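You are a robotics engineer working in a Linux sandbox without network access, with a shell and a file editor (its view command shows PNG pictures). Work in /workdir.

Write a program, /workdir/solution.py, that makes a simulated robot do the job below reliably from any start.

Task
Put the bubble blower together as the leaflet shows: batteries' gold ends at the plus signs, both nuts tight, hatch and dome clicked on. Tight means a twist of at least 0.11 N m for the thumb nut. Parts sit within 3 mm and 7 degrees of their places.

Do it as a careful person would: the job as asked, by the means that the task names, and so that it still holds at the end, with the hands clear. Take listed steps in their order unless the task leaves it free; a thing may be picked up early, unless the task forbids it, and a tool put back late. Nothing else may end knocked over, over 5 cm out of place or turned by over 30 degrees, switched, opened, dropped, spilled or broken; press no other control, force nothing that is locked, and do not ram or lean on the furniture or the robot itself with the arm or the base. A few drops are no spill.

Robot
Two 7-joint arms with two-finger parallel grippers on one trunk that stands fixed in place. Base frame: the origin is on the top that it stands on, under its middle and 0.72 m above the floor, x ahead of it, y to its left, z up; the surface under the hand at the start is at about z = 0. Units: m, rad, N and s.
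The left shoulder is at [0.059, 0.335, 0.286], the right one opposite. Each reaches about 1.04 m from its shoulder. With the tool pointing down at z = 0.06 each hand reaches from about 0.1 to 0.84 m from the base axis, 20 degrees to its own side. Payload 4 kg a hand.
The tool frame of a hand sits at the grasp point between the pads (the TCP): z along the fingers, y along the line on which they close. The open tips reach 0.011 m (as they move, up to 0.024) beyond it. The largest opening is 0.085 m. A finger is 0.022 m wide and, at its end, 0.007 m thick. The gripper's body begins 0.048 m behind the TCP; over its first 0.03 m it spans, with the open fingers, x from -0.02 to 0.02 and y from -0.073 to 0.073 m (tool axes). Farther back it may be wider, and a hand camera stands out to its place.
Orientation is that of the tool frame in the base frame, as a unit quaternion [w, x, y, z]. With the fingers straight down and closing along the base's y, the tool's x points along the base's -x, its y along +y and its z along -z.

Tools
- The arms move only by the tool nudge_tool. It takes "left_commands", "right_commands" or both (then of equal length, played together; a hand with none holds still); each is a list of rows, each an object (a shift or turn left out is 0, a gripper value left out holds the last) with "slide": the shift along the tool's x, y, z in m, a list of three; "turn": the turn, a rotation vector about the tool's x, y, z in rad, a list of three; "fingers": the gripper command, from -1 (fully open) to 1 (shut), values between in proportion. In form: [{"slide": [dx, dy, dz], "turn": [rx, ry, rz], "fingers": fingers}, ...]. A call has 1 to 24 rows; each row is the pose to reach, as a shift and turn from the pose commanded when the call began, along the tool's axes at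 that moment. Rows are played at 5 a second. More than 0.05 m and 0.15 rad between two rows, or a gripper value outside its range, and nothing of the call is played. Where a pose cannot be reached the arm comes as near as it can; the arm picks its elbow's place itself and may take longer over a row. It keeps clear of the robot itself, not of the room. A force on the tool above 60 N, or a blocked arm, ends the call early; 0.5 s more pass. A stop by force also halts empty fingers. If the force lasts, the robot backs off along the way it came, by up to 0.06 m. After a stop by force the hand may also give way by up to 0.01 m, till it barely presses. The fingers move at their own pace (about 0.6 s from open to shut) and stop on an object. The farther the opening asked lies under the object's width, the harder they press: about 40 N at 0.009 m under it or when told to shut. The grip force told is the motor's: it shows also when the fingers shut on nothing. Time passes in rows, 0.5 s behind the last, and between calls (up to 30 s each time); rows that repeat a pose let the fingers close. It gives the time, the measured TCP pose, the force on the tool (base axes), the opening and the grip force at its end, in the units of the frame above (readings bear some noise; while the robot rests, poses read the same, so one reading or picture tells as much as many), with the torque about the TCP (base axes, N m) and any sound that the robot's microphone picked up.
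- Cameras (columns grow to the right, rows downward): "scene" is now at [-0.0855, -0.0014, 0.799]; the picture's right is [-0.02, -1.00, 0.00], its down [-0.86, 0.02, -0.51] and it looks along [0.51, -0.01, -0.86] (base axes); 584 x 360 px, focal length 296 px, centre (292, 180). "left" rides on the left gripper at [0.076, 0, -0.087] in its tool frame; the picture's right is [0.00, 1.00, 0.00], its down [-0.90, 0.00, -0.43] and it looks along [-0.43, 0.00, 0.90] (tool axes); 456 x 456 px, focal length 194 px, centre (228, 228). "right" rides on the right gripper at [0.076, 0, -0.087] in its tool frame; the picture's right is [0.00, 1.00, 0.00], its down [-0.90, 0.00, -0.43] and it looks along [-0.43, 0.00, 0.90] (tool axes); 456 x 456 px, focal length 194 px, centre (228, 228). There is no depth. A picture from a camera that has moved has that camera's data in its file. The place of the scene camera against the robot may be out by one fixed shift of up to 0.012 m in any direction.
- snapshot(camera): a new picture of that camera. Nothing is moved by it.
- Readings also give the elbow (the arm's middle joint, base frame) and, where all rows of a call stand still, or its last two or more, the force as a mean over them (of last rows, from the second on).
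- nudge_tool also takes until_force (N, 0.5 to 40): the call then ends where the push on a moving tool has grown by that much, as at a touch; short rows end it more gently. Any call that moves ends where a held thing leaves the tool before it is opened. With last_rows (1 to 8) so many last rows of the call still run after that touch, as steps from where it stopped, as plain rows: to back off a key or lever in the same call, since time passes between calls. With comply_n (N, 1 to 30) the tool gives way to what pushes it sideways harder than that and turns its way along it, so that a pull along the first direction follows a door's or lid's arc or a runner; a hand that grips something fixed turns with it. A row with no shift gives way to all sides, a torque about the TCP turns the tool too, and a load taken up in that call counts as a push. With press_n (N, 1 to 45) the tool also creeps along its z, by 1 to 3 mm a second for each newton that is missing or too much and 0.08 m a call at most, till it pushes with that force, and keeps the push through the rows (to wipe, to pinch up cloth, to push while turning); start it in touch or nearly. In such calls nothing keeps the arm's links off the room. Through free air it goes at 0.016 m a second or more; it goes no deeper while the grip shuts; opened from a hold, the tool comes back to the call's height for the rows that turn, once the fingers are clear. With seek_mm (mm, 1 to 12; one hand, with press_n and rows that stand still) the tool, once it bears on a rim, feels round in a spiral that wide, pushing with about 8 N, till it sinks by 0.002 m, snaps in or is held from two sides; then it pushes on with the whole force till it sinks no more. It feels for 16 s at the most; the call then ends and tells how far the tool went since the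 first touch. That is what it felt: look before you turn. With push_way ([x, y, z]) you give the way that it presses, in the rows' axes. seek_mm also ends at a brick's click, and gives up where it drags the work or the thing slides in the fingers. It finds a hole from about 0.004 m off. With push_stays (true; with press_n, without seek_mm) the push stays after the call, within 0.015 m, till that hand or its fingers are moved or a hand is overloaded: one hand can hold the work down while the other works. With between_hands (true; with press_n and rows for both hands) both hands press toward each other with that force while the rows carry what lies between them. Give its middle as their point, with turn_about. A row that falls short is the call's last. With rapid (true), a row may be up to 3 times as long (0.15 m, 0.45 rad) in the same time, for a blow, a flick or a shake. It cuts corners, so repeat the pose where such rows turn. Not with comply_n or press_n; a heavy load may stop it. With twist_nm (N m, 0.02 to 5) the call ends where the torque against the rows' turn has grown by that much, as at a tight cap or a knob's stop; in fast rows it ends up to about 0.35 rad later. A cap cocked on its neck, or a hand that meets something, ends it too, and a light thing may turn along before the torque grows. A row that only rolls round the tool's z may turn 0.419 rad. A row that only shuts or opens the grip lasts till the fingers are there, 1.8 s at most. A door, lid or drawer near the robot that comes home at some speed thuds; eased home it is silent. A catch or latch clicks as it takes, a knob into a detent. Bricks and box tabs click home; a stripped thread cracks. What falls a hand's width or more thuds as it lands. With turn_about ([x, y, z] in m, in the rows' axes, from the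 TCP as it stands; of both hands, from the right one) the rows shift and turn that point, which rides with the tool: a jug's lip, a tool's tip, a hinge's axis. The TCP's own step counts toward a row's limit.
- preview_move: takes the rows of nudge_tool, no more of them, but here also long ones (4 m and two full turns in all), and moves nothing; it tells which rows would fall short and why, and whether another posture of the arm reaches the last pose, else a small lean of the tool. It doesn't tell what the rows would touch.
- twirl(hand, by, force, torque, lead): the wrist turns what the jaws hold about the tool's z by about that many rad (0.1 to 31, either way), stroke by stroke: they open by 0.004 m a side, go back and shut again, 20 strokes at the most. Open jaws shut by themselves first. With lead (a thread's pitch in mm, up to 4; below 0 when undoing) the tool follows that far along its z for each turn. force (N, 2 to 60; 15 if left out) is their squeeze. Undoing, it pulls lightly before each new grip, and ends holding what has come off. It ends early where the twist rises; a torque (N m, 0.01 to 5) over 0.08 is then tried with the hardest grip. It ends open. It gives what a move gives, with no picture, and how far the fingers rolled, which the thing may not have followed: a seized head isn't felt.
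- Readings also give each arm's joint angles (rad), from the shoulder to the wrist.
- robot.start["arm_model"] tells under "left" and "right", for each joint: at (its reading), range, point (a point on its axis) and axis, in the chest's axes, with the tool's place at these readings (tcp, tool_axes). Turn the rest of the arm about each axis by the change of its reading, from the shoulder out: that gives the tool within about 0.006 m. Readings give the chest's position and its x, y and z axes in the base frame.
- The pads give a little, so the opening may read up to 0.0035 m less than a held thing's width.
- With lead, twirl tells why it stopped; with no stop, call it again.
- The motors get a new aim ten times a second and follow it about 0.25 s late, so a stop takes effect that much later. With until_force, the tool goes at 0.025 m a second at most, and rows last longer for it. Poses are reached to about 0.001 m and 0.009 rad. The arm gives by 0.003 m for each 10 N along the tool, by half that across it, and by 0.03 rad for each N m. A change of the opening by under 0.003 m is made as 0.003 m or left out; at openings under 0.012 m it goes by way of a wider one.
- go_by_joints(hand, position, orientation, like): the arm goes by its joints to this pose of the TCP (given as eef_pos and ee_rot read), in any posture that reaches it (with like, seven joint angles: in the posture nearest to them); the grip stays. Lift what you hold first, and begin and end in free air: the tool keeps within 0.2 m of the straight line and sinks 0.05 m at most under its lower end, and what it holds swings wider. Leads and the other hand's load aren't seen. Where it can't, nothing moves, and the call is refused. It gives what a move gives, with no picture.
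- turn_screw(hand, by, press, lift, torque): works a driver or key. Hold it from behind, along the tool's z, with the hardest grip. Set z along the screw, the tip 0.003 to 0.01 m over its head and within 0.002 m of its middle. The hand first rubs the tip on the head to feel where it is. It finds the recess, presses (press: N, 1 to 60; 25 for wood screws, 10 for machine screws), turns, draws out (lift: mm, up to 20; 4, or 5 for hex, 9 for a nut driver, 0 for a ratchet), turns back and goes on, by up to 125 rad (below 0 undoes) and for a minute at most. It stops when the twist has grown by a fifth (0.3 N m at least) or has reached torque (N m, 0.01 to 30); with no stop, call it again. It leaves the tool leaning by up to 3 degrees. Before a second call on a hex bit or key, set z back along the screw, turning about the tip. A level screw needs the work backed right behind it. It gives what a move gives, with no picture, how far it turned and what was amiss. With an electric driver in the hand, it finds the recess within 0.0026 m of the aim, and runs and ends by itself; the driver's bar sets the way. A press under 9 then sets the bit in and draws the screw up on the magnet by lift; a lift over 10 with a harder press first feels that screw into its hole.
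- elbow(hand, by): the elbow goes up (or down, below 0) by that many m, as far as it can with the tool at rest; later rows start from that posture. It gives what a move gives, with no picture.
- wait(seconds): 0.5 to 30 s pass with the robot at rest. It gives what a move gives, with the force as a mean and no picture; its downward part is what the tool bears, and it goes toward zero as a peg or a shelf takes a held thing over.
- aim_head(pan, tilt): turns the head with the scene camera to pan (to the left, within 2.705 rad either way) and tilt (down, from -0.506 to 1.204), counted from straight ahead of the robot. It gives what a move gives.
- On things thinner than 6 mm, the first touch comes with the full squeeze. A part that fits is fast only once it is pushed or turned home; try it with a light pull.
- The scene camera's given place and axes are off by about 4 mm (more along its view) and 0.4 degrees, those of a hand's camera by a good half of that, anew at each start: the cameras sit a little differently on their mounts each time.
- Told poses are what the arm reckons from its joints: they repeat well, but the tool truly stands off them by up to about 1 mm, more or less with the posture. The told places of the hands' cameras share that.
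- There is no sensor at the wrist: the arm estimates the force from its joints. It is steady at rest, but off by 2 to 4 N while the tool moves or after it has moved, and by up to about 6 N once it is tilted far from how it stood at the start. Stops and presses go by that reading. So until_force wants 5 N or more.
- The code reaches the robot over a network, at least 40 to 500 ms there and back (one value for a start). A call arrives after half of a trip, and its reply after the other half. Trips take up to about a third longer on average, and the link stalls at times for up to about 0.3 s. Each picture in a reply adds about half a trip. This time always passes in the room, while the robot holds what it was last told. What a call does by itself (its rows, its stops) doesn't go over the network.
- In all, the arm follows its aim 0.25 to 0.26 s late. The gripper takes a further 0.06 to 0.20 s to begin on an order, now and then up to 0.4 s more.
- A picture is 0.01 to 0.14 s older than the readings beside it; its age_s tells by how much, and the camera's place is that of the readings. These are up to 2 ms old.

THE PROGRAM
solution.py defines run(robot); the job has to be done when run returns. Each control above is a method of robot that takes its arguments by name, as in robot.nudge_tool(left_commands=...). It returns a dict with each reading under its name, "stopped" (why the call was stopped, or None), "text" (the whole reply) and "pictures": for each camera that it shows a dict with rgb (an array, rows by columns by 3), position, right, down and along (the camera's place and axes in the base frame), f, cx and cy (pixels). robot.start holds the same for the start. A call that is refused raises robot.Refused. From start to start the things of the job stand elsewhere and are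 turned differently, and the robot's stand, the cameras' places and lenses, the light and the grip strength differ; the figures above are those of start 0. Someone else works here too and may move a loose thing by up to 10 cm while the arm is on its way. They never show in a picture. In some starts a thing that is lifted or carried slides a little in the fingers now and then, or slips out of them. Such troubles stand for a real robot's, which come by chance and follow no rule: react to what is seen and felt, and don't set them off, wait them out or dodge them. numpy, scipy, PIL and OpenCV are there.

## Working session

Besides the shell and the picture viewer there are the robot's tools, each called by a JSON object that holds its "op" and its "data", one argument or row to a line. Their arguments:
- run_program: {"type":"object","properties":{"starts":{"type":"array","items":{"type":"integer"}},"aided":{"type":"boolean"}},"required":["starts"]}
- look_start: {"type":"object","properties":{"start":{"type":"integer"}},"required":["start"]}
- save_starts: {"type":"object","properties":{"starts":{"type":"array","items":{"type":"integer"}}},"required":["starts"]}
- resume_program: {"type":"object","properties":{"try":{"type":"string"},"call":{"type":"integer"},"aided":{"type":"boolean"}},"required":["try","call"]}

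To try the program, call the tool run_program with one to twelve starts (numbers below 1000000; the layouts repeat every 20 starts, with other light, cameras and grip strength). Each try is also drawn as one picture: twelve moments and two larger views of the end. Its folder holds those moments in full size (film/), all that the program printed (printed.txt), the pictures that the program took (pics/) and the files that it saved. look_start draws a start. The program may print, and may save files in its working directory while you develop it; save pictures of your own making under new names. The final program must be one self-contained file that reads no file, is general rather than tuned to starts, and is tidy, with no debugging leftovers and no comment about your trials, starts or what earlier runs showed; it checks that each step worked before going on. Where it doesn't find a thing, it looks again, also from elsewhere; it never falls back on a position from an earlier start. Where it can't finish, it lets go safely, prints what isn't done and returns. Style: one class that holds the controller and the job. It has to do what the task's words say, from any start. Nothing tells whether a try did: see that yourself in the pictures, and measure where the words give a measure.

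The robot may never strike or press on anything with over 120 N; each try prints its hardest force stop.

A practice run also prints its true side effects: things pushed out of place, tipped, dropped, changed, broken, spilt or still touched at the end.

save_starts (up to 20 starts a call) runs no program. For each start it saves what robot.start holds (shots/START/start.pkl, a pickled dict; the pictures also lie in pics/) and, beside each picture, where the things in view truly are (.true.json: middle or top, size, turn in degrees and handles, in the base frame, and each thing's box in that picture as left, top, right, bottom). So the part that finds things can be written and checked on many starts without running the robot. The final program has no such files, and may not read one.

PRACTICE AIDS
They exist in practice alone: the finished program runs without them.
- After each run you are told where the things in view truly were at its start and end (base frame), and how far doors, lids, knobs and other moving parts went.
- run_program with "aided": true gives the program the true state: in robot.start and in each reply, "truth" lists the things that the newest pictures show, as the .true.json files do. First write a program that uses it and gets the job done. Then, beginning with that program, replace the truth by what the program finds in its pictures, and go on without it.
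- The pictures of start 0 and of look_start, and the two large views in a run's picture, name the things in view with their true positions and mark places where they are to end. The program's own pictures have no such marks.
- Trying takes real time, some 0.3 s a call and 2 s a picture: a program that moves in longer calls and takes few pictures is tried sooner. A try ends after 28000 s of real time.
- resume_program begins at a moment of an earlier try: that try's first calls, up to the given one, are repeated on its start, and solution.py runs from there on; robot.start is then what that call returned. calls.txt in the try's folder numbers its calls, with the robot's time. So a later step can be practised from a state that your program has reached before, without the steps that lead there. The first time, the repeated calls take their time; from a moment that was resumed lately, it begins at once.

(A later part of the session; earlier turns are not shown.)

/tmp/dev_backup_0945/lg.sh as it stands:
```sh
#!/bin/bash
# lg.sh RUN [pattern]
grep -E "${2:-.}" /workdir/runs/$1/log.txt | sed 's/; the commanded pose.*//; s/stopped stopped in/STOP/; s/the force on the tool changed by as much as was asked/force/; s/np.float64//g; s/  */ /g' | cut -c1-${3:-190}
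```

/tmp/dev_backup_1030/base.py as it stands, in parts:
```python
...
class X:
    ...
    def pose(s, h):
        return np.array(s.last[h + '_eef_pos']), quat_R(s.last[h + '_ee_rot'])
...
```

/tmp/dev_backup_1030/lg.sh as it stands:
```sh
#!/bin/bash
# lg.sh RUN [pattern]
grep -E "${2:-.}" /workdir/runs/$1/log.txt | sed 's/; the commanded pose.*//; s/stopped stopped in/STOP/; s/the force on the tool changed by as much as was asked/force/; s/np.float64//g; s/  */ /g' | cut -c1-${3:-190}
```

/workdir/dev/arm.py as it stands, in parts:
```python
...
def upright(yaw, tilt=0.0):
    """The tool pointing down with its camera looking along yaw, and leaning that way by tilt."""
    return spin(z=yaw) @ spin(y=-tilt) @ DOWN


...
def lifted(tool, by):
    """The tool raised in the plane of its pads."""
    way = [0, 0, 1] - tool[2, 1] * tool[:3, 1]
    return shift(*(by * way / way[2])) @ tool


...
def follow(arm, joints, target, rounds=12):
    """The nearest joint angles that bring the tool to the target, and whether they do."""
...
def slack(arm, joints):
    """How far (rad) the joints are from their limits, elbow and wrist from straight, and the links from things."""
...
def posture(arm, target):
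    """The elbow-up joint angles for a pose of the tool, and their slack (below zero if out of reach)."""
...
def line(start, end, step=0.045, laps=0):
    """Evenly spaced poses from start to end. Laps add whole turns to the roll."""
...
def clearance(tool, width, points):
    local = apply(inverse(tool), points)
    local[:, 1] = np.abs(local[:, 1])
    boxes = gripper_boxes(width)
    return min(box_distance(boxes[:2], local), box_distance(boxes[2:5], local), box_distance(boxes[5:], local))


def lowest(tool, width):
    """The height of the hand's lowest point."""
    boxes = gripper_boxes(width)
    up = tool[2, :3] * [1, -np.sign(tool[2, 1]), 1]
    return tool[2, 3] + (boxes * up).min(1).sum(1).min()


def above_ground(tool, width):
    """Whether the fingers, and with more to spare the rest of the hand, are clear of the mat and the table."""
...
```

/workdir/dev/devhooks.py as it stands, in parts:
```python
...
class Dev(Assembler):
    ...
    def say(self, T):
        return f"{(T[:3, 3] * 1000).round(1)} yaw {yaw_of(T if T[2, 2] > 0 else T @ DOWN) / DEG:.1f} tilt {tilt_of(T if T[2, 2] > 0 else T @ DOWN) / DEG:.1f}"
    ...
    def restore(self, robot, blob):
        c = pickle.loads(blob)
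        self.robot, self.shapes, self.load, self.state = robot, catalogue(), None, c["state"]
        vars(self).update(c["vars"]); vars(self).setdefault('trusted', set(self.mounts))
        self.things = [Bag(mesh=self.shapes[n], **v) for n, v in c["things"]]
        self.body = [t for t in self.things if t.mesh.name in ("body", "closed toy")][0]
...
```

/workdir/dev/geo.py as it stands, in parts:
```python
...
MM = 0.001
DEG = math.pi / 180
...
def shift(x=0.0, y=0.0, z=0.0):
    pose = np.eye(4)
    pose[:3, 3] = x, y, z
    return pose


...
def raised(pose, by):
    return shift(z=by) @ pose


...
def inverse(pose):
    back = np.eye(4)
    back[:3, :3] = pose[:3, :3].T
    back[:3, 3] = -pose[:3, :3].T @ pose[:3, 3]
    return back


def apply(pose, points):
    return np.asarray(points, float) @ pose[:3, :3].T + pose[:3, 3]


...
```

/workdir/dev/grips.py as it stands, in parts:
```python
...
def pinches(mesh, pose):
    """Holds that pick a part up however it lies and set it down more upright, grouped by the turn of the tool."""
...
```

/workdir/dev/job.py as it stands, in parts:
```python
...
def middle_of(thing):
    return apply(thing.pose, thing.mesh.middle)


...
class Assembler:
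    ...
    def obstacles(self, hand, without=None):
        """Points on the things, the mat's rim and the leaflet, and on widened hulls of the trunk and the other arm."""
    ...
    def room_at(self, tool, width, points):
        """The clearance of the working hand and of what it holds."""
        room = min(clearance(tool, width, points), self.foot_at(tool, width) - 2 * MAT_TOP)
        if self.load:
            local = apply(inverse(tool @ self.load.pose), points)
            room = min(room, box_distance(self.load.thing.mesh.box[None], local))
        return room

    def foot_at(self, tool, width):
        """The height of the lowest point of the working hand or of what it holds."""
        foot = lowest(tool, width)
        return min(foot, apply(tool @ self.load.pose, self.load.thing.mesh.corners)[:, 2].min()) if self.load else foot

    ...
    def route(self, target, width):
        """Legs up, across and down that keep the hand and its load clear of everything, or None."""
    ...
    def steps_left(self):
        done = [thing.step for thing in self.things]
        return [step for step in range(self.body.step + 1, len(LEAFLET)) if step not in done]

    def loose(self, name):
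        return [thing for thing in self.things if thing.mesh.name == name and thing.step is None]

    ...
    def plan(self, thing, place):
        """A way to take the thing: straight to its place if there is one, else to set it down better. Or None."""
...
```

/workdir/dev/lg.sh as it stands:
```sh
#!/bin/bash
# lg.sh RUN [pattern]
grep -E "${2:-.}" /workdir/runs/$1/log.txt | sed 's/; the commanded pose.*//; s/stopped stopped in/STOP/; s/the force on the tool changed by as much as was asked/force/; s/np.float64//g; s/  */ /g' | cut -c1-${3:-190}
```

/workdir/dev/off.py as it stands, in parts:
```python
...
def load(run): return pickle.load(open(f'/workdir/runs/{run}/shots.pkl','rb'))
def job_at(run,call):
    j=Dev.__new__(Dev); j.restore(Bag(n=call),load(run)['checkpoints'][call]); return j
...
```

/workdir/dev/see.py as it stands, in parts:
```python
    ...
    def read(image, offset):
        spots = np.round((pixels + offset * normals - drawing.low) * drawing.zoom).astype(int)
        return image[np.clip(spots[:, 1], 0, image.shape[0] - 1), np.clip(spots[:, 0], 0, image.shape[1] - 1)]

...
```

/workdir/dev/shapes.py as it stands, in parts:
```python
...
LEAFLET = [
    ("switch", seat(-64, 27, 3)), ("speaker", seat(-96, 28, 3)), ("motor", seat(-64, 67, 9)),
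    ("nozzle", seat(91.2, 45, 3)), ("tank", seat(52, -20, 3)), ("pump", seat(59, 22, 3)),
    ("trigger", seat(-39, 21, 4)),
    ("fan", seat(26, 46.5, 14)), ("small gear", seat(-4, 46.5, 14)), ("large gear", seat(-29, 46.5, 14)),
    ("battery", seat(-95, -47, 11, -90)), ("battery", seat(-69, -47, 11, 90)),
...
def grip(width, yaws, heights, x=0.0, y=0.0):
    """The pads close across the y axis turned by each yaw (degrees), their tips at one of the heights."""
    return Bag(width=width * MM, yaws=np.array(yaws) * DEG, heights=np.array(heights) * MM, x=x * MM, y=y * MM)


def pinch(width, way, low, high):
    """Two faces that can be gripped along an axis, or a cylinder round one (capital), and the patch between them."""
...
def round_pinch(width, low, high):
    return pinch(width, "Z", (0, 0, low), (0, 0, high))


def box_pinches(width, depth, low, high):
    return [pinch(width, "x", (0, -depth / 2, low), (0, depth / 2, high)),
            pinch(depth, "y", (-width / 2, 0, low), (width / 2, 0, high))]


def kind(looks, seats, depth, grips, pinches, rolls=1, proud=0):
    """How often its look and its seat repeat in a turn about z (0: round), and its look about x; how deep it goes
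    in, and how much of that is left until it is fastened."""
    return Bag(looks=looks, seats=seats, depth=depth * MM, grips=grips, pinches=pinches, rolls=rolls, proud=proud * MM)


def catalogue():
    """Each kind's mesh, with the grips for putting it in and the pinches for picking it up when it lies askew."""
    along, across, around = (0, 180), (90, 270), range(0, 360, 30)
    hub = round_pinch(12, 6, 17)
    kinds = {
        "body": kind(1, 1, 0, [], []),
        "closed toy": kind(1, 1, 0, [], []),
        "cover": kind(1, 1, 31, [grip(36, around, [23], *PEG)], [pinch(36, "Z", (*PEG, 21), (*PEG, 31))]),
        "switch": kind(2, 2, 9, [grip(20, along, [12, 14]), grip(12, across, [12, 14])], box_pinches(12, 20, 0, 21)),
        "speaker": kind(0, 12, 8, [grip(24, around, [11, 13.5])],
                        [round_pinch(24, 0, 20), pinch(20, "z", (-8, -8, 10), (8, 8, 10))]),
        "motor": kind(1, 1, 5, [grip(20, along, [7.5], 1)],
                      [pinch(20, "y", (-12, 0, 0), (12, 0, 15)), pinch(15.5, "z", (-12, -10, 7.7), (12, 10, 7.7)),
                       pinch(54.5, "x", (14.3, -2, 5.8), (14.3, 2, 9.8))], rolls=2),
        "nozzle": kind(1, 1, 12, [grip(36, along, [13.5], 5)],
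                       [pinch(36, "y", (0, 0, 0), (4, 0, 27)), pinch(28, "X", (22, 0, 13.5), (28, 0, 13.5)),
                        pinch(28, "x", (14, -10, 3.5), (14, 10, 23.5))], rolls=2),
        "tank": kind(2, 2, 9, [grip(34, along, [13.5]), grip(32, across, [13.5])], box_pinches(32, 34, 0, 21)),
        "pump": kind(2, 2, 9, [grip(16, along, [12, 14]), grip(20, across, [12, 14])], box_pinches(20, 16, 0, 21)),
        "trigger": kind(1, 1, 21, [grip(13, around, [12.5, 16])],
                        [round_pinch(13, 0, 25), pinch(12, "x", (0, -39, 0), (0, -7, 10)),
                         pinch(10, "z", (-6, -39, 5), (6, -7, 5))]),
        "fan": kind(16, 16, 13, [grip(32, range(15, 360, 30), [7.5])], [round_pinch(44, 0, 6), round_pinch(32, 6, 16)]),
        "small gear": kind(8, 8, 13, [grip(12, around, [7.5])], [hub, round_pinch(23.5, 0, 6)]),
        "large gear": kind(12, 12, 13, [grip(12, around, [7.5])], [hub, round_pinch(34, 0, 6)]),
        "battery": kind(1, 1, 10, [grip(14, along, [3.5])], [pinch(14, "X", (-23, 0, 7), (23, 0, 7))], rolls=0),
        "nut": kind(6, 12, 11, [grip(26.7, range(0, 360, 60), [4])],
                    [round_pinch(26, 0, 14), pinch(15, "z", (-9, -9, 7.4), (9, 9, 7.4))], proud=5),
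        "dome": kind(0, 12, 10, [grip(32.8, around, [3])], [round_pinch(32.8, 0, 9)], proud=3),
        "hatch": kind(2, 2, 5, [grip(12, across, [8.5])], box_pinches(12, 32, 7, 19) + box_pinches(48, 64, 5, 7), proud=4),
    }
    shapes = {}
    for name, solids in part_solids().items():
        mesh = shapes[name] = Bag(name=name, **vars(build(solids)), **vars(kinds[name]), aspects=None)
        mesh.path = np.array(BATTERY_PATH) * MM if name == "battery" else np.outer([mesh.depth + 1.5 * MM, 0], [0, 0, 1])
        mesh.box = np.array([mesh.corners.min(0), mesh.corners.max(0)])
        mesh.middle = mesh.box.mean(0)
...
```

View /workdir/pics/a.png

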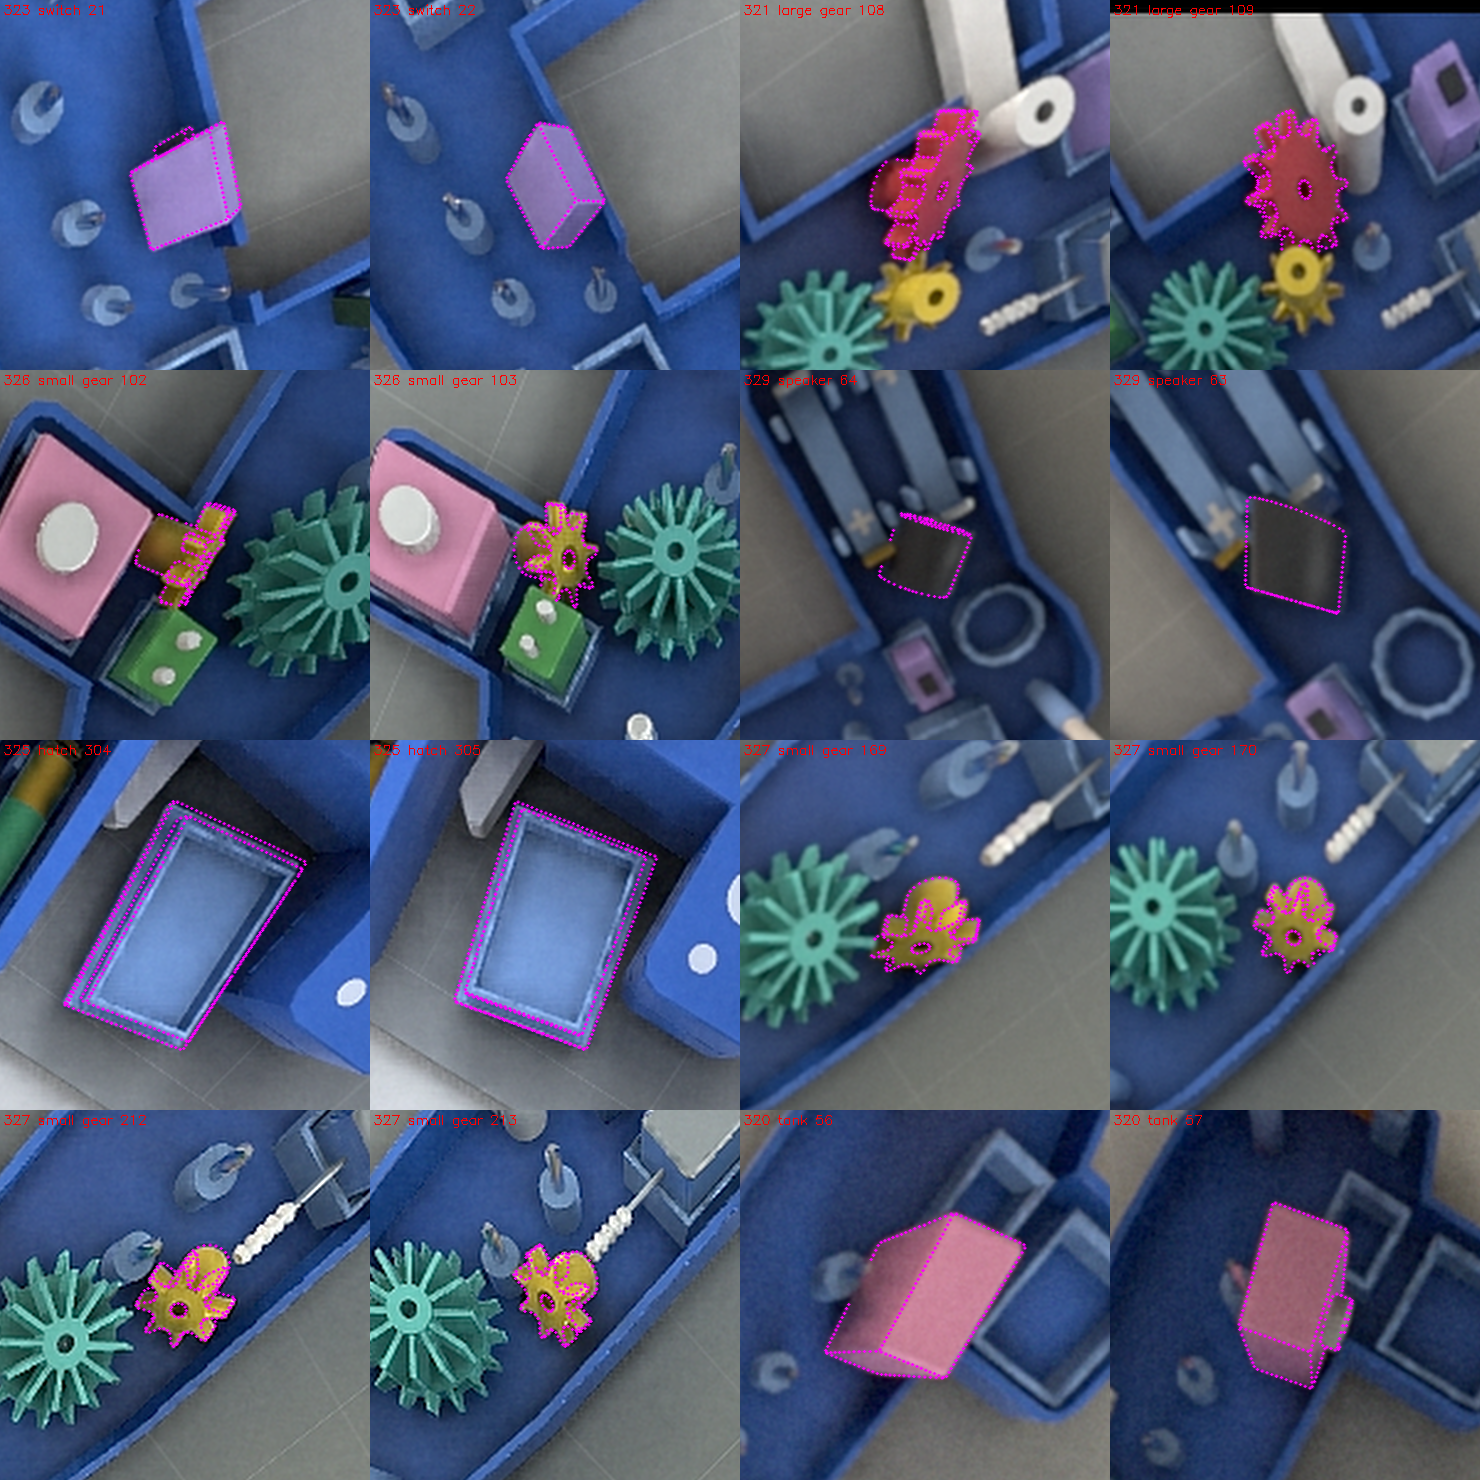

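```bash
cd /workdir; cat > /tmp/a.py <<'E'
exec(open('/workdir/dev/off.py').read())
j=job_at('036_start320',154); D=load('036_start320')
j.hand='left'
j.state['left_joint angles']=[0.34,1.4,-0.16,0.34,0.1,1.97,-0.13]
g=j.loose('tank')[0]
tool=D['shots'][62]['tool']
j.tools['left']=tool; j.state['left_width']=0.032
j.load=Bag(thing=g,pose=inverse(tool)@g.pose,width=0.032)
print(j.joints('right'))
arm=j.arms['left']
target=shift(0.6645,0.0723,0.0449)@upright(104.4*DEG,57*DEG)
print('foot',j.foot_at(tool,0.032), j.foot_at(target,0.032), posture(arm,target))
pts=j.obstacles('left')
joints=j.joints('left')
for z in np.arange(0,0.1,0.01):
    joints,ok=follow(arm,joints,raised(tool,z)); print(z,ok,joints.round(2),round(slack(arm,joints),3), round(j.room_at(raised(tool,z),0.032,pts),4))
first=raised(tool,0.04); last=raised(target,0.03)
for p in line(first,last):
    joints,ok=follow(arm,joints,p); print(j.say(p),ok,joints.round(2),round(slack(arm,joints),3), round(j.room_at(p,0.032,pts),4))
print(j.route(target,0.032) is not None)
E
python /tmp/a.py
```

```text
[-0.328  0.387  0.244  1.213 -0.093  1.55   3.002]
foot 0.009554821008881314 0.004016002940798978 (array([-0.75625,  0.47351, -1.27235,  1.55387,  0.45448,  1.45159,  2.60176]), -1.0)
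0.0 True [ 0.34  1.39 -0.16  0.34  0.1   1.97 -0.12] 0.072 -0.0024
0.01 True [ 0.34  1.38 -0.16  0.34  0.1   1.99 -0.12] 0.056 -0.0013
0.02 True [ 0.34  1.37 -0.16  0.33  0.1   2.01 -0.12] 0.037 0.0078
0.03 True [ 0.34  1.36 -0.16  0.32  0.1   2.03 -0.12] 0.017 0.011
0.04 True [ 0.34  1.36 -0.16  0.3   0.1   2.05 -0.12] -0.005 0.0188
0.05 True [ 0.34  1.35 -0.16  0.29  0.1   2.07 -0.12] -0.028 0.028
0.06 True [ 0.34  1.34 -0.16  0.27  0.1   2.1  -0.12] -0.054 0.03
0.07 True [ 0.34  1.34 -0.16  0.24  0.1   2.12 -0.12] -0.081 0.03
0.08 True [ 0.34  1.34 -0.16  0.21  0.1   2.15 -0.12] -0.112 0.03
0.09 True [ 0.35  1.34 -0.16  0.17  0.1   2.19 -0.12] -0.147 0.03
[588.4 116.8  87.8] yaw 157.8 tilt 33.2 False [ 0.4   1.51 -0.12 -0.05  0.16  2.25  0.01] -0.251 0.0245
[597.9 111.2  86.2] yaw 151.2 tilt 34.8 False [ 0.45  1.55 -0.09 -0.11  0.22  2.3   0.13] -0.314 0.0251
[607.4 105.7  84.6] yaw 144.6 tilt 36.9 False [ 0.49  1.56 -0.1  -0.11  0.31  2.3   0.24] -0.314 0.0234
[616.9 100.1  83. ] yaw 138.0 tilt 39.5 False [ 0.53  1.57 -0.12 -0.11  0.4   2.3   0.35] -0.314 0.0217
[626.4  94.5  81.4] yaw 131.4 tilt 42.5 False [ 0.57  1.58 -0.15 -0.11  0.51  2.29  0.46] -0.314 0.0201
[635.9  89.   79.7] yaw 124.7 tilt 45.8 False [ 0.61  1.59 -0.2  -0.11  0.64  2.29  0.57] -0.314 0.0192
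[645.5  83.4  78.1] yaw 118.0 tilt 49.4 False [ 0.65  1.61 -0.26 -0.11  0.78  2.28  0.68] -0.314 0.0196
[655.   77.9  76.5] yaw 111.2 tilt 53.1 False [ 0.69  1.62 -0.33 -0.11  0.93  2.27  0.8 ] -0.314 0.021
[664.5  72.3  74.9] yaw 104.4 tilt 57.0 False [ 0.73  1.64 -0.39 -0.11  1.09  2.25  0.93] -0.314 0.022
False
```

```bash
cd /workdir; cat >> /tmp/a.py <<'E'
print(posture(arm,tool)); print(posture(arm,raised(tool,0.07))); print(tool.round(2))
q=posture(arm,tool)[0]; q2,ok=follow(arm,q,raised(tool,0.07)); print(q2.round(2),ok,slack(arm,q2))
E
python /tmp/a.py | tail -7
```

```text
(array([ 0.36122864,  1.38278179,  0.01614502,  0.3580984 , -0.05220709,  1.96316456, -0.08646988]), 0.07887544148949455)
(array([ 0.36055323,  1.33522484,  0.01707516,  0.24454177, -0.05646825,  2.12436875, -0.09447017]), -0.08232874623658715)
[[ 0.81 -0.27 -0.51  0.58]
 [-0.22 -0.96  0.15  0.12]
 [-0.53 -0.01 -0.84  0.05]
 [ 0.    0.    0.    1.  ]]
[ 0.36  1.33  0.02  0.26 -0.05  2.12 -0.09] True -0.07490593165797721
```

```bash
cd /workdir; python - <<'E'
p='dev/shapes.py'; s=open(p).read()
def rep(old,new):
    global s
    assert s.count(old)==1,(s.count(old),old); s=s.replace(old,new)
rep('''def box_pinches(width, depth, low, high):
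''','''def flat_pinch(radius, low, high):
    """A grip on the top and the underside, within a square."""
    return pinch(high - low, "z", (-radius, -radius, (low + high) / 2), (radius, radius, (low + high) / 2))


def box_pinches(width, depth, low, high):
''')
rep('''    hub = round_pinch(12, 6, 17)
''','''    hub = [round_pinch(12, 6, 17), flat_pinch(4.5, 0, 17)]
''')
rep('''[12, 14]), grip(12, across, [12, 14])], box_pinches(12, 20, 0, 21)),''','''[12, 14]), grip(12, across, [12, 14])],
                       [*box_pinches(12, 20, 0, 21), flat_pinch(3, 0, 24.1)]),''')
rep('''[round_pinch(24, 0, 20), pinch(20, "z", (-8, -8, 10), (8, 8, 10))]),''','''[round_pinch(24, 0, 20), flat_pinch(8, 0, 20)]),''')
rep('''        "speaker": kind(0, 12, 8, [grip(24, around, [11, 13.5])],
                        [round''','''        "speaker": kind(0, 12, 8, [grip(24, around, [11, 13.5])], [round''')
rep('''grip(32, across, [13.5])], box_pinches(32, 34, 0, 21)),''','''grip(32, across, [13.5])],
                     [*box_pinches(32, 34, 0, 21), flat_pinch(5, 0, 26.3)]),''')
rep('''grip(20, across, [12, 14])], box_pinches(20, 16, 0, 21)),''','''grip(20, across, [12, 14])],
                     [*box_pinches(20, 16, 0, 21), flat_pinch(3, 0, 26.6)]),''')
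rep('''[7.5])], [round_pinch(44, 0, 6), round_pinch(32, 6, 16)]),''','''[7.5])],
                    [round_pinch(44, 0, 6), round_pinch(32, 6, 16), flat_pinch(11, 0, 16.5)]),''')
rep('''[hub, round_pinch(23.5, 0, 6)]),''','''[*hub, round_pinch(23.5, 0, 6), flat_pinch(9, 0, 5.8)]),''')
rep('''[hub, round_pinch(34, 0, 6)]),''','''[*hub, round_pinch(34, 0, 6), flat_pinch(12, 0, 5.8)]),''')
rep('''[grip(26.7, range(0, 360, 60), [4])],
                    [round_pinch(26, 0, 14), pinch(15, "z", (-9, -9, 7.4), (9, 9, 7.4))], proud=5),''','''[grip(26.7, range(0, 360, 60), [4])], [round_pinch(26, 0, 14), flat_pinch(9, 0, 14.7)], proud=5),''')
rep('''[round_pinch(32.8, 0, 9)], proud=3),''','''[round_pinch(32.8, 0, 9), flat_pinch(6, 0, 16.5)], proud=3),''')
open(p,'w').write(s)
E
cat > /tmp/b.py <<'E'
exec(open('/workdir/dev/off.py').read())
for run,call in (('036_start323',53),('036_start321',304),('036_start326',296),('036_start329',157),('036_start325',891),('036_start327',484),('036_start327',514),('036_start320',154),('036_start325',147)):
    j=job_at(run,call); step=j.steps_left()[0]; name,place=LEAFLET[step]; t=time.process_time()
    j.shunned=[]
    th=j.loose(name)[0]; way=j.plan(th,place)
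    print(run,name,way and (way.hand,round(way.cost,1),round(way.askew/DEG),way.width,way.gap,j.say(th.pose@way.hold)),round(time.process_time()-t,1))
E
python /tmp/b.py
```

```text
Traceback (most recent call last):
  File "/tmp/b.py", line 5, in <module>
    th=j.loose(name)[0]; way=j.plan(th,place)
       ~~~~~~~~~~~~~^^^
IndexError: list index out of range
```

```bash
cd /workdir; cat > /tmp/b.py <<'E'
exec(open('/workdir/dev/off.py').read())
def case(run,call):
    D=load(run); j=Dev.__new__(Dev); j.restore(Bag(n=call),D['checkpoints'][call]); step=j.steps_left()[0]; name,place=LEAFLET[step]
    j.shunned=[]
    if not j.loose(name):
        f=[f for f in D['fits'] if f['label']=='found' and f['name']==name and D['shots'][f['views'][-1]]['call']<=call][-1]
        j.things.append(Bag(mesh=j.shapes[name],pose=f['pose'],step=None))
    return j,j.loose(name)[0],place
CASES=(('036_start323',53),('036_start321',304),('036_start326',296),('036_start329',157),('036_start325',891),('036_start327',484),('036_start327',514),('036_start320',154),('036_start325',147))
if __name__=='__main__':
  for run,call in CASES:
    j,th,place=case(run,call); t=time.process_time(); way=j.plan(th,place)
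    print(run,th.mesh.name,way and (way.hand,round(way.cost,1),round(way.askew/DEG),way.width,way.gap,j.say(th.pose@way.hold)),round(time.process_time()-t,1))
E
python /tmp/b.py
```

```text
036_start323 switch ('right', 44.3, 90, 0.024100000000000003, 0.004, '[518.6  91.   40.7] yaw -176.3 tilt 15.0') 3.2
036_start321 large gear None 30.4
036_start326 small gear None 29.5
036_start329 speaker None 23.2
036_start325 hatch None 7.9
036_start327 small gear ('right', 27.1, 0, 0.0235, 0.014, '[518.  -38.8  41.4] yaw -162.9 tilt 42.4') 5.7
036_start327 small gear None 22.1
036_start320 tank ('left', 9.2, 0, 0.032, 0.014, '[578.1 122.1  48.6] yaw 164.5 tilt 30.0') 0.7
036_start325 speaker ('right', 42.3, 90, 0.02, 0.004, '[502.8  25.6  41.3] yaw -65.0 tilt 30.0') 22.4
```

```bash
cd /workdir; cat > /tmp/c.py <<'E'
__name__='x'
exec(open('/tmp/b.py').read())
for run,call in (CASES[1],CASES[2],CASES[3],CASES[4],CASES[6]):
    j,th,place=case(run,call); mesh=th.mesh; pts=j.obstacles('right',th); pts=pts[np.linalg.norm(pts-middle_of(th),axis=1)<0.2]
    best={}
    for group in pinches(mesh,th.pose):
        for way in group:
            tool=th.pose@way.hold
            b=best.setdefault(way.width,dict(n=0,self=0,room=-9))
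            b['n']+=1
            if not above_ground(tool,way.width) or clearance(way.hold,way.width+2*MM,mesh.cloud)<0: continue
            b['self']+=1
            room=min(clearance(lifted(tool,by),way.width+4*MM,pts) for by in (0,0.012))
            own=min(clearance(inverse(th.pose)@lifted(tool,by),way.width+4*MM,mesh.cloud) for by in (0.005,0.012,0.02))
            if min(room,own)>b['room']: b.update(room=round(min(room,own),4),own=round(own,4),at=j.say(tool),tip=round(lowest(tool,way.width),4))
    print(run,mesh.name,'top',apply(th.pose,mesh.corners)[:,2].max().round(4)); [print('   ',k,v) for k,v in best.items()]
E
python /tmp/c.py
```

```text
036_start321 large gear top 0.0372
    0.012 {'n': 3091, 'self': 0, 'room': -9}
    0.034 {'n': 3200, 'self': 1355, 'room': -0.0021, 'own': 0.0024, 'at': '[525.8  30.9  42.5] yaw 127.1 tilt 5.3', 'tip': 0.0169}
036_start326 small gear top 0.0335
    0.012 {'n': 2310, 'self': 4, 'room': -0.0041, 'own': 0.0002, 'at': '[465.9  44.7  36.6] yaw -74.2 tilt 20.3', 'tip': 0.0088}
    0.0235 {'n': 2504, 'self': 1100, 'room': -0.0031, 'own': 0.0019, 'at': '[477.9  36.6  43.6] yaw -89.2 tilt 5.8', 'tip': 0.0175}
    0.0058 {'n': 480, 'self': 0, 'room': -9}
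    0.017 {'n': 449, 'self': 75, 'room': -0.0039, 'own': 0.002, 'at': '[481.5  47.5  40. ] yaw -3.9 tilt 40.7', 'tip': 0.0087}
036_start329 speaker top 0.0336
    0.024 {'n': 2304, 'self': 972, 'room': -0.0012, 'own': 0.0025, 'at': '[600.1  51.7  41.7] yaw -135.2 tilt 24.4', 'tip': 0.0115}
    0.02 {'n': 480, 'self': 396, 'room': -0.0028, 'own': 0.0012, 'at': '[585.6  66.6  41.6] yaw -44.6 tilt 45.0', 'tip': 0.0164}
036_start325 hatch top 0.0255
    0.012 {'n': 480, 'self': 0, 'room': -9}
    0.032 {'n': 480, 'self': 0, 'room': -9}
    0.064 {'n': 480, 'self': 283, 'room': -0.001, 'own': 0.002, 'at': '[519.1  86.9  33. ] yaw -168.0 tilt 45.0', 'tip': 0.0124}
    0.048 {'n': 480, 'self': 268, 'room': -0.0044, 'own': 0.002, 'at': '[509.4  87.9  29. ] yaw 102.0 tilt 0.0', 'tip': 0.0075}
036_start327 small gear top 0.0337
    0.012 {'n': 2371, 'self': 4, 'room': -0.0038, 'own': 0.0002, 'at': '[530.6  -3.4  36.9] yaw 17.9 tilt 20.1', 'tip': 0.009}
    0.0235 {'n': 2544, 'self': 1161, 'room': -0.0031, 'own': 0.0019, 'at': '[530.8 -14.7  38.8] yaw -176.3 tilt 16.1', 'tip': 0.0106}
    0.0058 {'n': 480, 'self': 0, 'room': -9}
    0.017 {'n': 449, 'self': 86, 'room': -0.0037, 'own': 0.002, 'at': '[531.6  -2.7  39. ] yaw 100.2 tilt 32.3', 'tip': 0.0079}
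```

```bash
cd /workdir; for r in 034_start225 034_start226 034_start237 036_start322; do grep -B4 -A1 SLIP runs/$r/log.txt | grep -v -E 'offset|DROP' | tail -5 | cut -c1-260; echo; done;  dev/lg.sh 036_start322 . 200 | awk -F'[|\\]]' '$2>=484 && $2<=530' | grep -v -E 'offset|confirm|CHECK'| head -30
```

```text
[143|82]    held speaker #32/1 [260.3 108.    5.6] yaw 60.6 tilt 0.3 0.79
[143|82] width 0.0239 0.024 28.7 in hand [ 0.2 -0.3 -0.4] yaw 0.1 tilt 0.2
[143|82] elbow [ 0.74  0.86 -0.65  1.7   0.67  0.82  1.45] True
[148|85] SLIP speaker [403.8  68.9  51.2] yaw 48.9 tilt 0.3
[148|85] stopped stopped in row 7 (right hand): the held thing left the tool; the commanded pose is now the measured one

[369|251]    near battery #97/2 [755.9 -86.    4.8] yaw 179.9 tilt 0.2 0.8
[370|253]    held battery #98/1 [756.8 -87.    4.8] yaw 180.0 tilt 0.2 0.79
[370|253] width 0.0136 0.014 21.5 in hand [-1.  -0.   1.1] yaw -0.3 tilt 0.2
[372|254] SLIP battery [757.  -86.1  44.2] yaw 180.0 tilt 0.4
[372|254] stopped stopped in row 2 (left hand): the held thing left the tool; the commanded pose is now the measured one

[134|62]    held switch #25/1 [ 88.3 210.7  -0.6] yaw 176.7 tilt 0.3 0.77
[134|62] width 0.02 0.02 36.6 in hand [-0.1 -0.   1.2] yaw 0.5 tilt 0.4
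[134|62] spot [303.1  99.5  36.8] yaw -2.7 tilt 30.0 -> [295. 100.   6.] yaw 176.7 tilt 0.0
[139|64] SLIP switch [294.7  99.4  27.8] yaw 176.6 tilt 0.4
[139|64] stopped stopped in row 13 (right hand): the held thing left the tool; the commanded pose is now the measured one

[905|465]    near cover #163/2 [809.9  65.7   5.5] yaw -87.9 tilt 0.1 0.71
[908|467]    held cover #164/1 [810.1  65.3   5.6] yaw -88.0 tilt 0.1 0.69
[908|467] width 0.036 0.036000000000000004 32.5 in hand [ 0.6 -0.  -0.2] yaw 0.0 tilt 0.4
[911|468] SLIP cover [809.5  65.3  85.2] yaw -88.0 tilt 0.4
[911|468] stopped stopped in row 5 (left hand): the held thing left the tool; the commanded pose is now the measured one

[947|486] near cover #172/2 [820.9 67.3 5.9] yaw -86.4 tilt 0.2 0.73
[950|488] held cover #173/1 [821.1 67.9 5.9] yaw -86.4 tilt 0.4 0.72
[950|488] width 0.036 0.036000000000000004 32.5 in hand [0.3 0.1 0.2] yaw -0.2 tilt 0.2
[950|488] elbow [ 0.45 1.3 0.8 0.61 -0.98 1.02 -2.62] True
[960|492] load cover #174/1 [439.8 -74. 93.3] yaw 179.9 tilt 1.2 0.3 1.94
[960|492] LOAD SHIFTED
[960|492] spot [262.7 17.3 55.2] yaw 104.7 tilt 24.0 -> [303.2 8.1 6. ] yaw 44.8 tilt 0.0
[977|499] elbow [ 0.09 0.45 -0.7 2.08 0.42 0.75 0.26] True
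[989|506] found cover #178/4 [303.5 7.9 6. ] yaw 44.0 tilt 0.0 0.81 4171 [] None err [ 0.2 0.9 -0.2] true tilt 0 yaw 44.0
[1004|514] body body #181/3 [511.6 46.1 6.2] yaw -179.9 tilt 0.1 0.78 [ 0. 0. -0.] yaw 0.0 tilt 0.3
[1004|514] == cover ('left', 1.9, 'direct', 0.014, '[262.5 19.8 52.2] yaw 104.0 tilt 0.0')
[1008|516] look cover #183/1 [303.5 8.2 5.8] yaw 44.0 tilt 0.3 0.82
[1013|519] near cover #184/2 [303.5 8. 5.8] yaw 44.1 tilt 0.1 0.78
[1016|521] held cover #185/1 [303.3 8.1 5.8] yaw 44.2 tilt 0.2 0.77
[1016|521] width 0.036 0.036000000000000004 33.2 in hand [0.4 0.1 0.8] yaw -0.5 tilt 0.1
[1023|524] load cover #186/1 [440.4 -75. 91.2] yaw -179.8 tilt 0.4 0.71 0.13
[1023|524] body body #186/1 [511.4 46.7 6.2] yaw -179.8 tilt 0.2 0.8 [ 0.2 -0.5 0. ] yaw 0.1 tilt 0.0
[1027|526] load cover #187/1 [511.4 46.7 56.6] yaw -179.4 tilt 0.1 0.76 0.41
[1027|526] body body #187/2 [511.9 46.6 6.5] yaw -179.5 tilt 0.2 0.74 [-0.5 0.1 0.3] yaw 0.3 tilt 0.0
[1031|527] insert [0. 0.] tool [-0.15 0.41 -0.96] [1.0, 0.2, 0.9]
[1035|529] placed cover False [([-11.0, -1.0, 71.0], 0, 0)]
```

```bash
cd /workdir; wc -l dev/*.py; cat /tmp/b.py; cat /tmp/c.py
```

```text
   170 dev/arm.py
    27 dev/ba0.py
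   123 dev/base.py
    12 dev/c_cover.py
    21 dev/comp.py
   104 dev/devhooks.py
    13 dev/f_body.py
    23 dev/f_fing.py
    31 dev/f_parts.py
  2030 dev/final_v1.py
   365 dev/find.py
   168 dev/geo.py
    66 dev/grips.py
     6 dev/head.py
   824 dev/job.py
    18 dev/mk.py
    34 dev/off.py
    29 dev/ov.py
    10 dev/ps.py
    79 dev/pshapes.py
    35 dev/refit.py
   260 dev/see.py
    58 dev/shapefit.py
   211 dev/shapes.py
    14 dev/t0.py
    20 dev/t1.py
     4 dev/tail.py
    32 dev/util.py
    79 dev/x1.py
    85 dev/x2.py
  4951 total
exec(open('/workdir/dev/off.py').read())
def case(run,call):
    D=load(run); j=Dev.__new__(Dev); j.restore(Bag(n=call),D['checkpoints'][call]); step=j.steps_left()[0]; name,place=LEAFLET[step]
    j.shunned=[]
    if not j.loose(name):
        f=[f for f in D['fits'] if f['label']=='found' and f['name']==name and D['shots'][f['views'][-1]]['call']<=call][-1]
        j.things.append(Bag(mesh=j.shapes[name],pose=f['pose'],step=None))
    return j,j.loose(name)[0],place
CASES=(('036_start323',53),('036_start321',304),('036_start326',296),('036_start329',157),('036_start325',891),('036_start327',484),('036_start327',514),('036_start320',154),('036_start325',147))
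if __name__=='__main__':
  for run,call in CASES:
    j,th,place=case(run,call); t=time.process_time(); way=j.plan(th,place)
    print(run,th.mesh.name,way and (way.hand,round(way.cost,1),round(way.askew/DEG),way.width,way.gap,j.say(th.pose@way.hold)),round(time.process_time()-t,1))
__name__='x'
exec(open('/tmp/b.py').read())
for run,call in (CASES[1],CASES[2],CASES[3],CASES[4],CASES[6]):
    j,th,place=case(run,call); mesh=th.mesh; pts=j.obstacles('right',th); pts=pts[np.linalg.norm(pts-middle_of(th),axis=1)<0.2]
    best={}
    for group in pinches(mesh,th.pose):
        for way in group:
            tool=th.pose@way.hold
            b=best.setdefault(way.width,dict(n=0,self=0,room=-9))
            b['n']+=1
            if not above_ground(tool,way.width) or clearance(way.hold,way.width+2*MM,mesh.cloud)<0: continue
            b['self']+=1
            room=min(clearance(lifted(tool,by),way.width+4*MM,pts) for by in (0,0.012))
            own=min(clearance(inverse(th.pose)@lifted(tool,by),way.width+4*MM,mesh.cloud) for by in (0.005,0.012,0.02))
            if min(room,own)>b['room']: b.update(room=round(min(room,own),4),own=round(own,4),at=j.say(tool),tip=round(lowest(tool,way.width),4))
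    print(run,mesh.name,'top',apply(th.pose,mesh.corners)[:,2].max().round(4)); [print('   ',k,v) for k,v in best.items()]
```

```bash
cd /workdir; cat dev/grips.py
```

```text
# ---------------------------------------------------------------- ways of holding a part

LEANS = np.arange(-60, 46, 3) * DEG


def holds(mesh, tilt):
    """Poses of the tool in a part's frame that grip it for putting in, leaning about the line of closing."""
    for way in mesh.grips:
        for yaw, height in itertools.product(way.yaws, way.heights):
            corner = -np.sign(tilt) * min(1, abs(tilt) / 0.5) * 7 * MM
            pose = upright(yaw, tilt) @ shift(x=corner, z=4 * MM - tip_of(way.width))
            pose = shift(way.x, way.y, height - lowest(pose, way.width)) @ pose
            yield Bag(hold=pose, width=way.width, centre=np.array([way.x, way.y, height]),
                      cost=abs(tilt) / (12 * DEG) + 0.15 * (height - way.heights[0]) / MM)


def askew(mesh, downs):
    """How far from upright the mesh is (rad) with each of these directions of its own pointing down."""
    if mesh.rolls == 0:
        return np.arcsin(np.minimum(1, np.abs(downs[..., 0])))
    return np.arccos(np.clip(-downs[..., 2] if mesh.rolls == 1 else np.abs(downs[..., 2]), -1, 1))


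def releases(mesh, turn, places, width):
    """For a tool with this turn and each of these places on a part: the lean at which to set the part down,
    how askew it then lies, and the cost, which grows with that and with how far it has to tip and drop."""
    downs = np.column_stack([np.sin(LEANS), 0 * LEANS, np.cos(LEANS)]) @ turn.T
    nearness = downs @ mesh.rests.T
    left = askew(mesh, mesh.rests[nearness.argmax(1)])
    reach = np.array([2 * MM - lowest(upright(0, lean), width) for lean in LEANS])
    drops = np.maximum(0, places @ downs.T + reach - (mesh.corners @ downs.T).max(0))
    costs = 20 * left + np.arccos(np.minimum(1, nearness.max(1))) / (7 * DEG) + drops / (1.5 * MM) + (LEANS / 0.55) ** 2
    return LEANS[costs.argmin(1)], left[costs.argmin(1)], costs.min(1)


def pinches_along(mesh, pose, pinch, turn):
    """The holds with one turn of the tool (the part's frame) whose pads cover enough of a pinch, cheapest first."""
    centre, tip = pinch.patch.mean(0), tip_of(pinch.width)
    patch = (pinch.patch - centre) @ turn
    steps = np.array([(x, 0, z - tip) for x in np.arange(-21, 22, 3) * MM for z in np.arange(-12, 16, 2) * MM])
    under = (np.abs(patch[:, 0] - steps[:, :1]) < 9.5 * MM) & (patch[:, 2] < steps[:, 2:] + tip - 1.5 * MM)
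    places, cover = centre + steps @ turn.T, under.sum(1)
    feet = apply(pose, places)[:, 2] + lowest(frame((pose[:3, :3] @ turn).T, (0, 0, 0)), pinch.width)
    usable = (cover >= pinch.least) & (feet > 1.4 * MM)
    places, cover, under = places[usable], cover[usable], under[usable]
    lever = np.linalg.norm(((under @ pinch.patch / cover[:, None] - mesh.middle) @ turn)[:, ::2], axis=1)
    _, left, costs = releases(mesh, turn, places, pinch.width)
    costs += 4 * np.sqrt(pinch.least / cover) + lever / (6 * MM) + np.linalg.norm(steps[usable] + [0, 0, tip], axis=1) / 0.02
    return [Bag(hold=frame(turn.T, places[k]), width=pinch.width, centre=centre, cost=costs[k], askew=left[k])
            for k in np.argsort(costs)[:30]]


def pinches(mesh, pose):
    """Holds that pick a part up however it lies and set it down more upright, grouped by the turn of the tool."""
    groups = []
    for pinch in mesh.pinches:
        for closing in np.vstack([pinch.ways, -pinch.ways]) @ pose[:3, :3].T:
            down = unit(closing[2] * closing - [0, 0, 1])
            for lean in LEANS[::5] if abs(closing[2]) < 0.6 else []:
                turn = pose[:3, :3].T @ np.column_stack([np.cross(closing, down), closing, down]) @ spin(y=-lean)[:3, :3]
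                groups.append(pinches_along(mesh, pose, pinch, turn))
                for way in groups[-1]:
                    way.cost += (lean / 0.55) ** 2 + 6 * abs(closing[2])
    return sorted(filter(None, groups), key=lambda group: group[0].cost)
```

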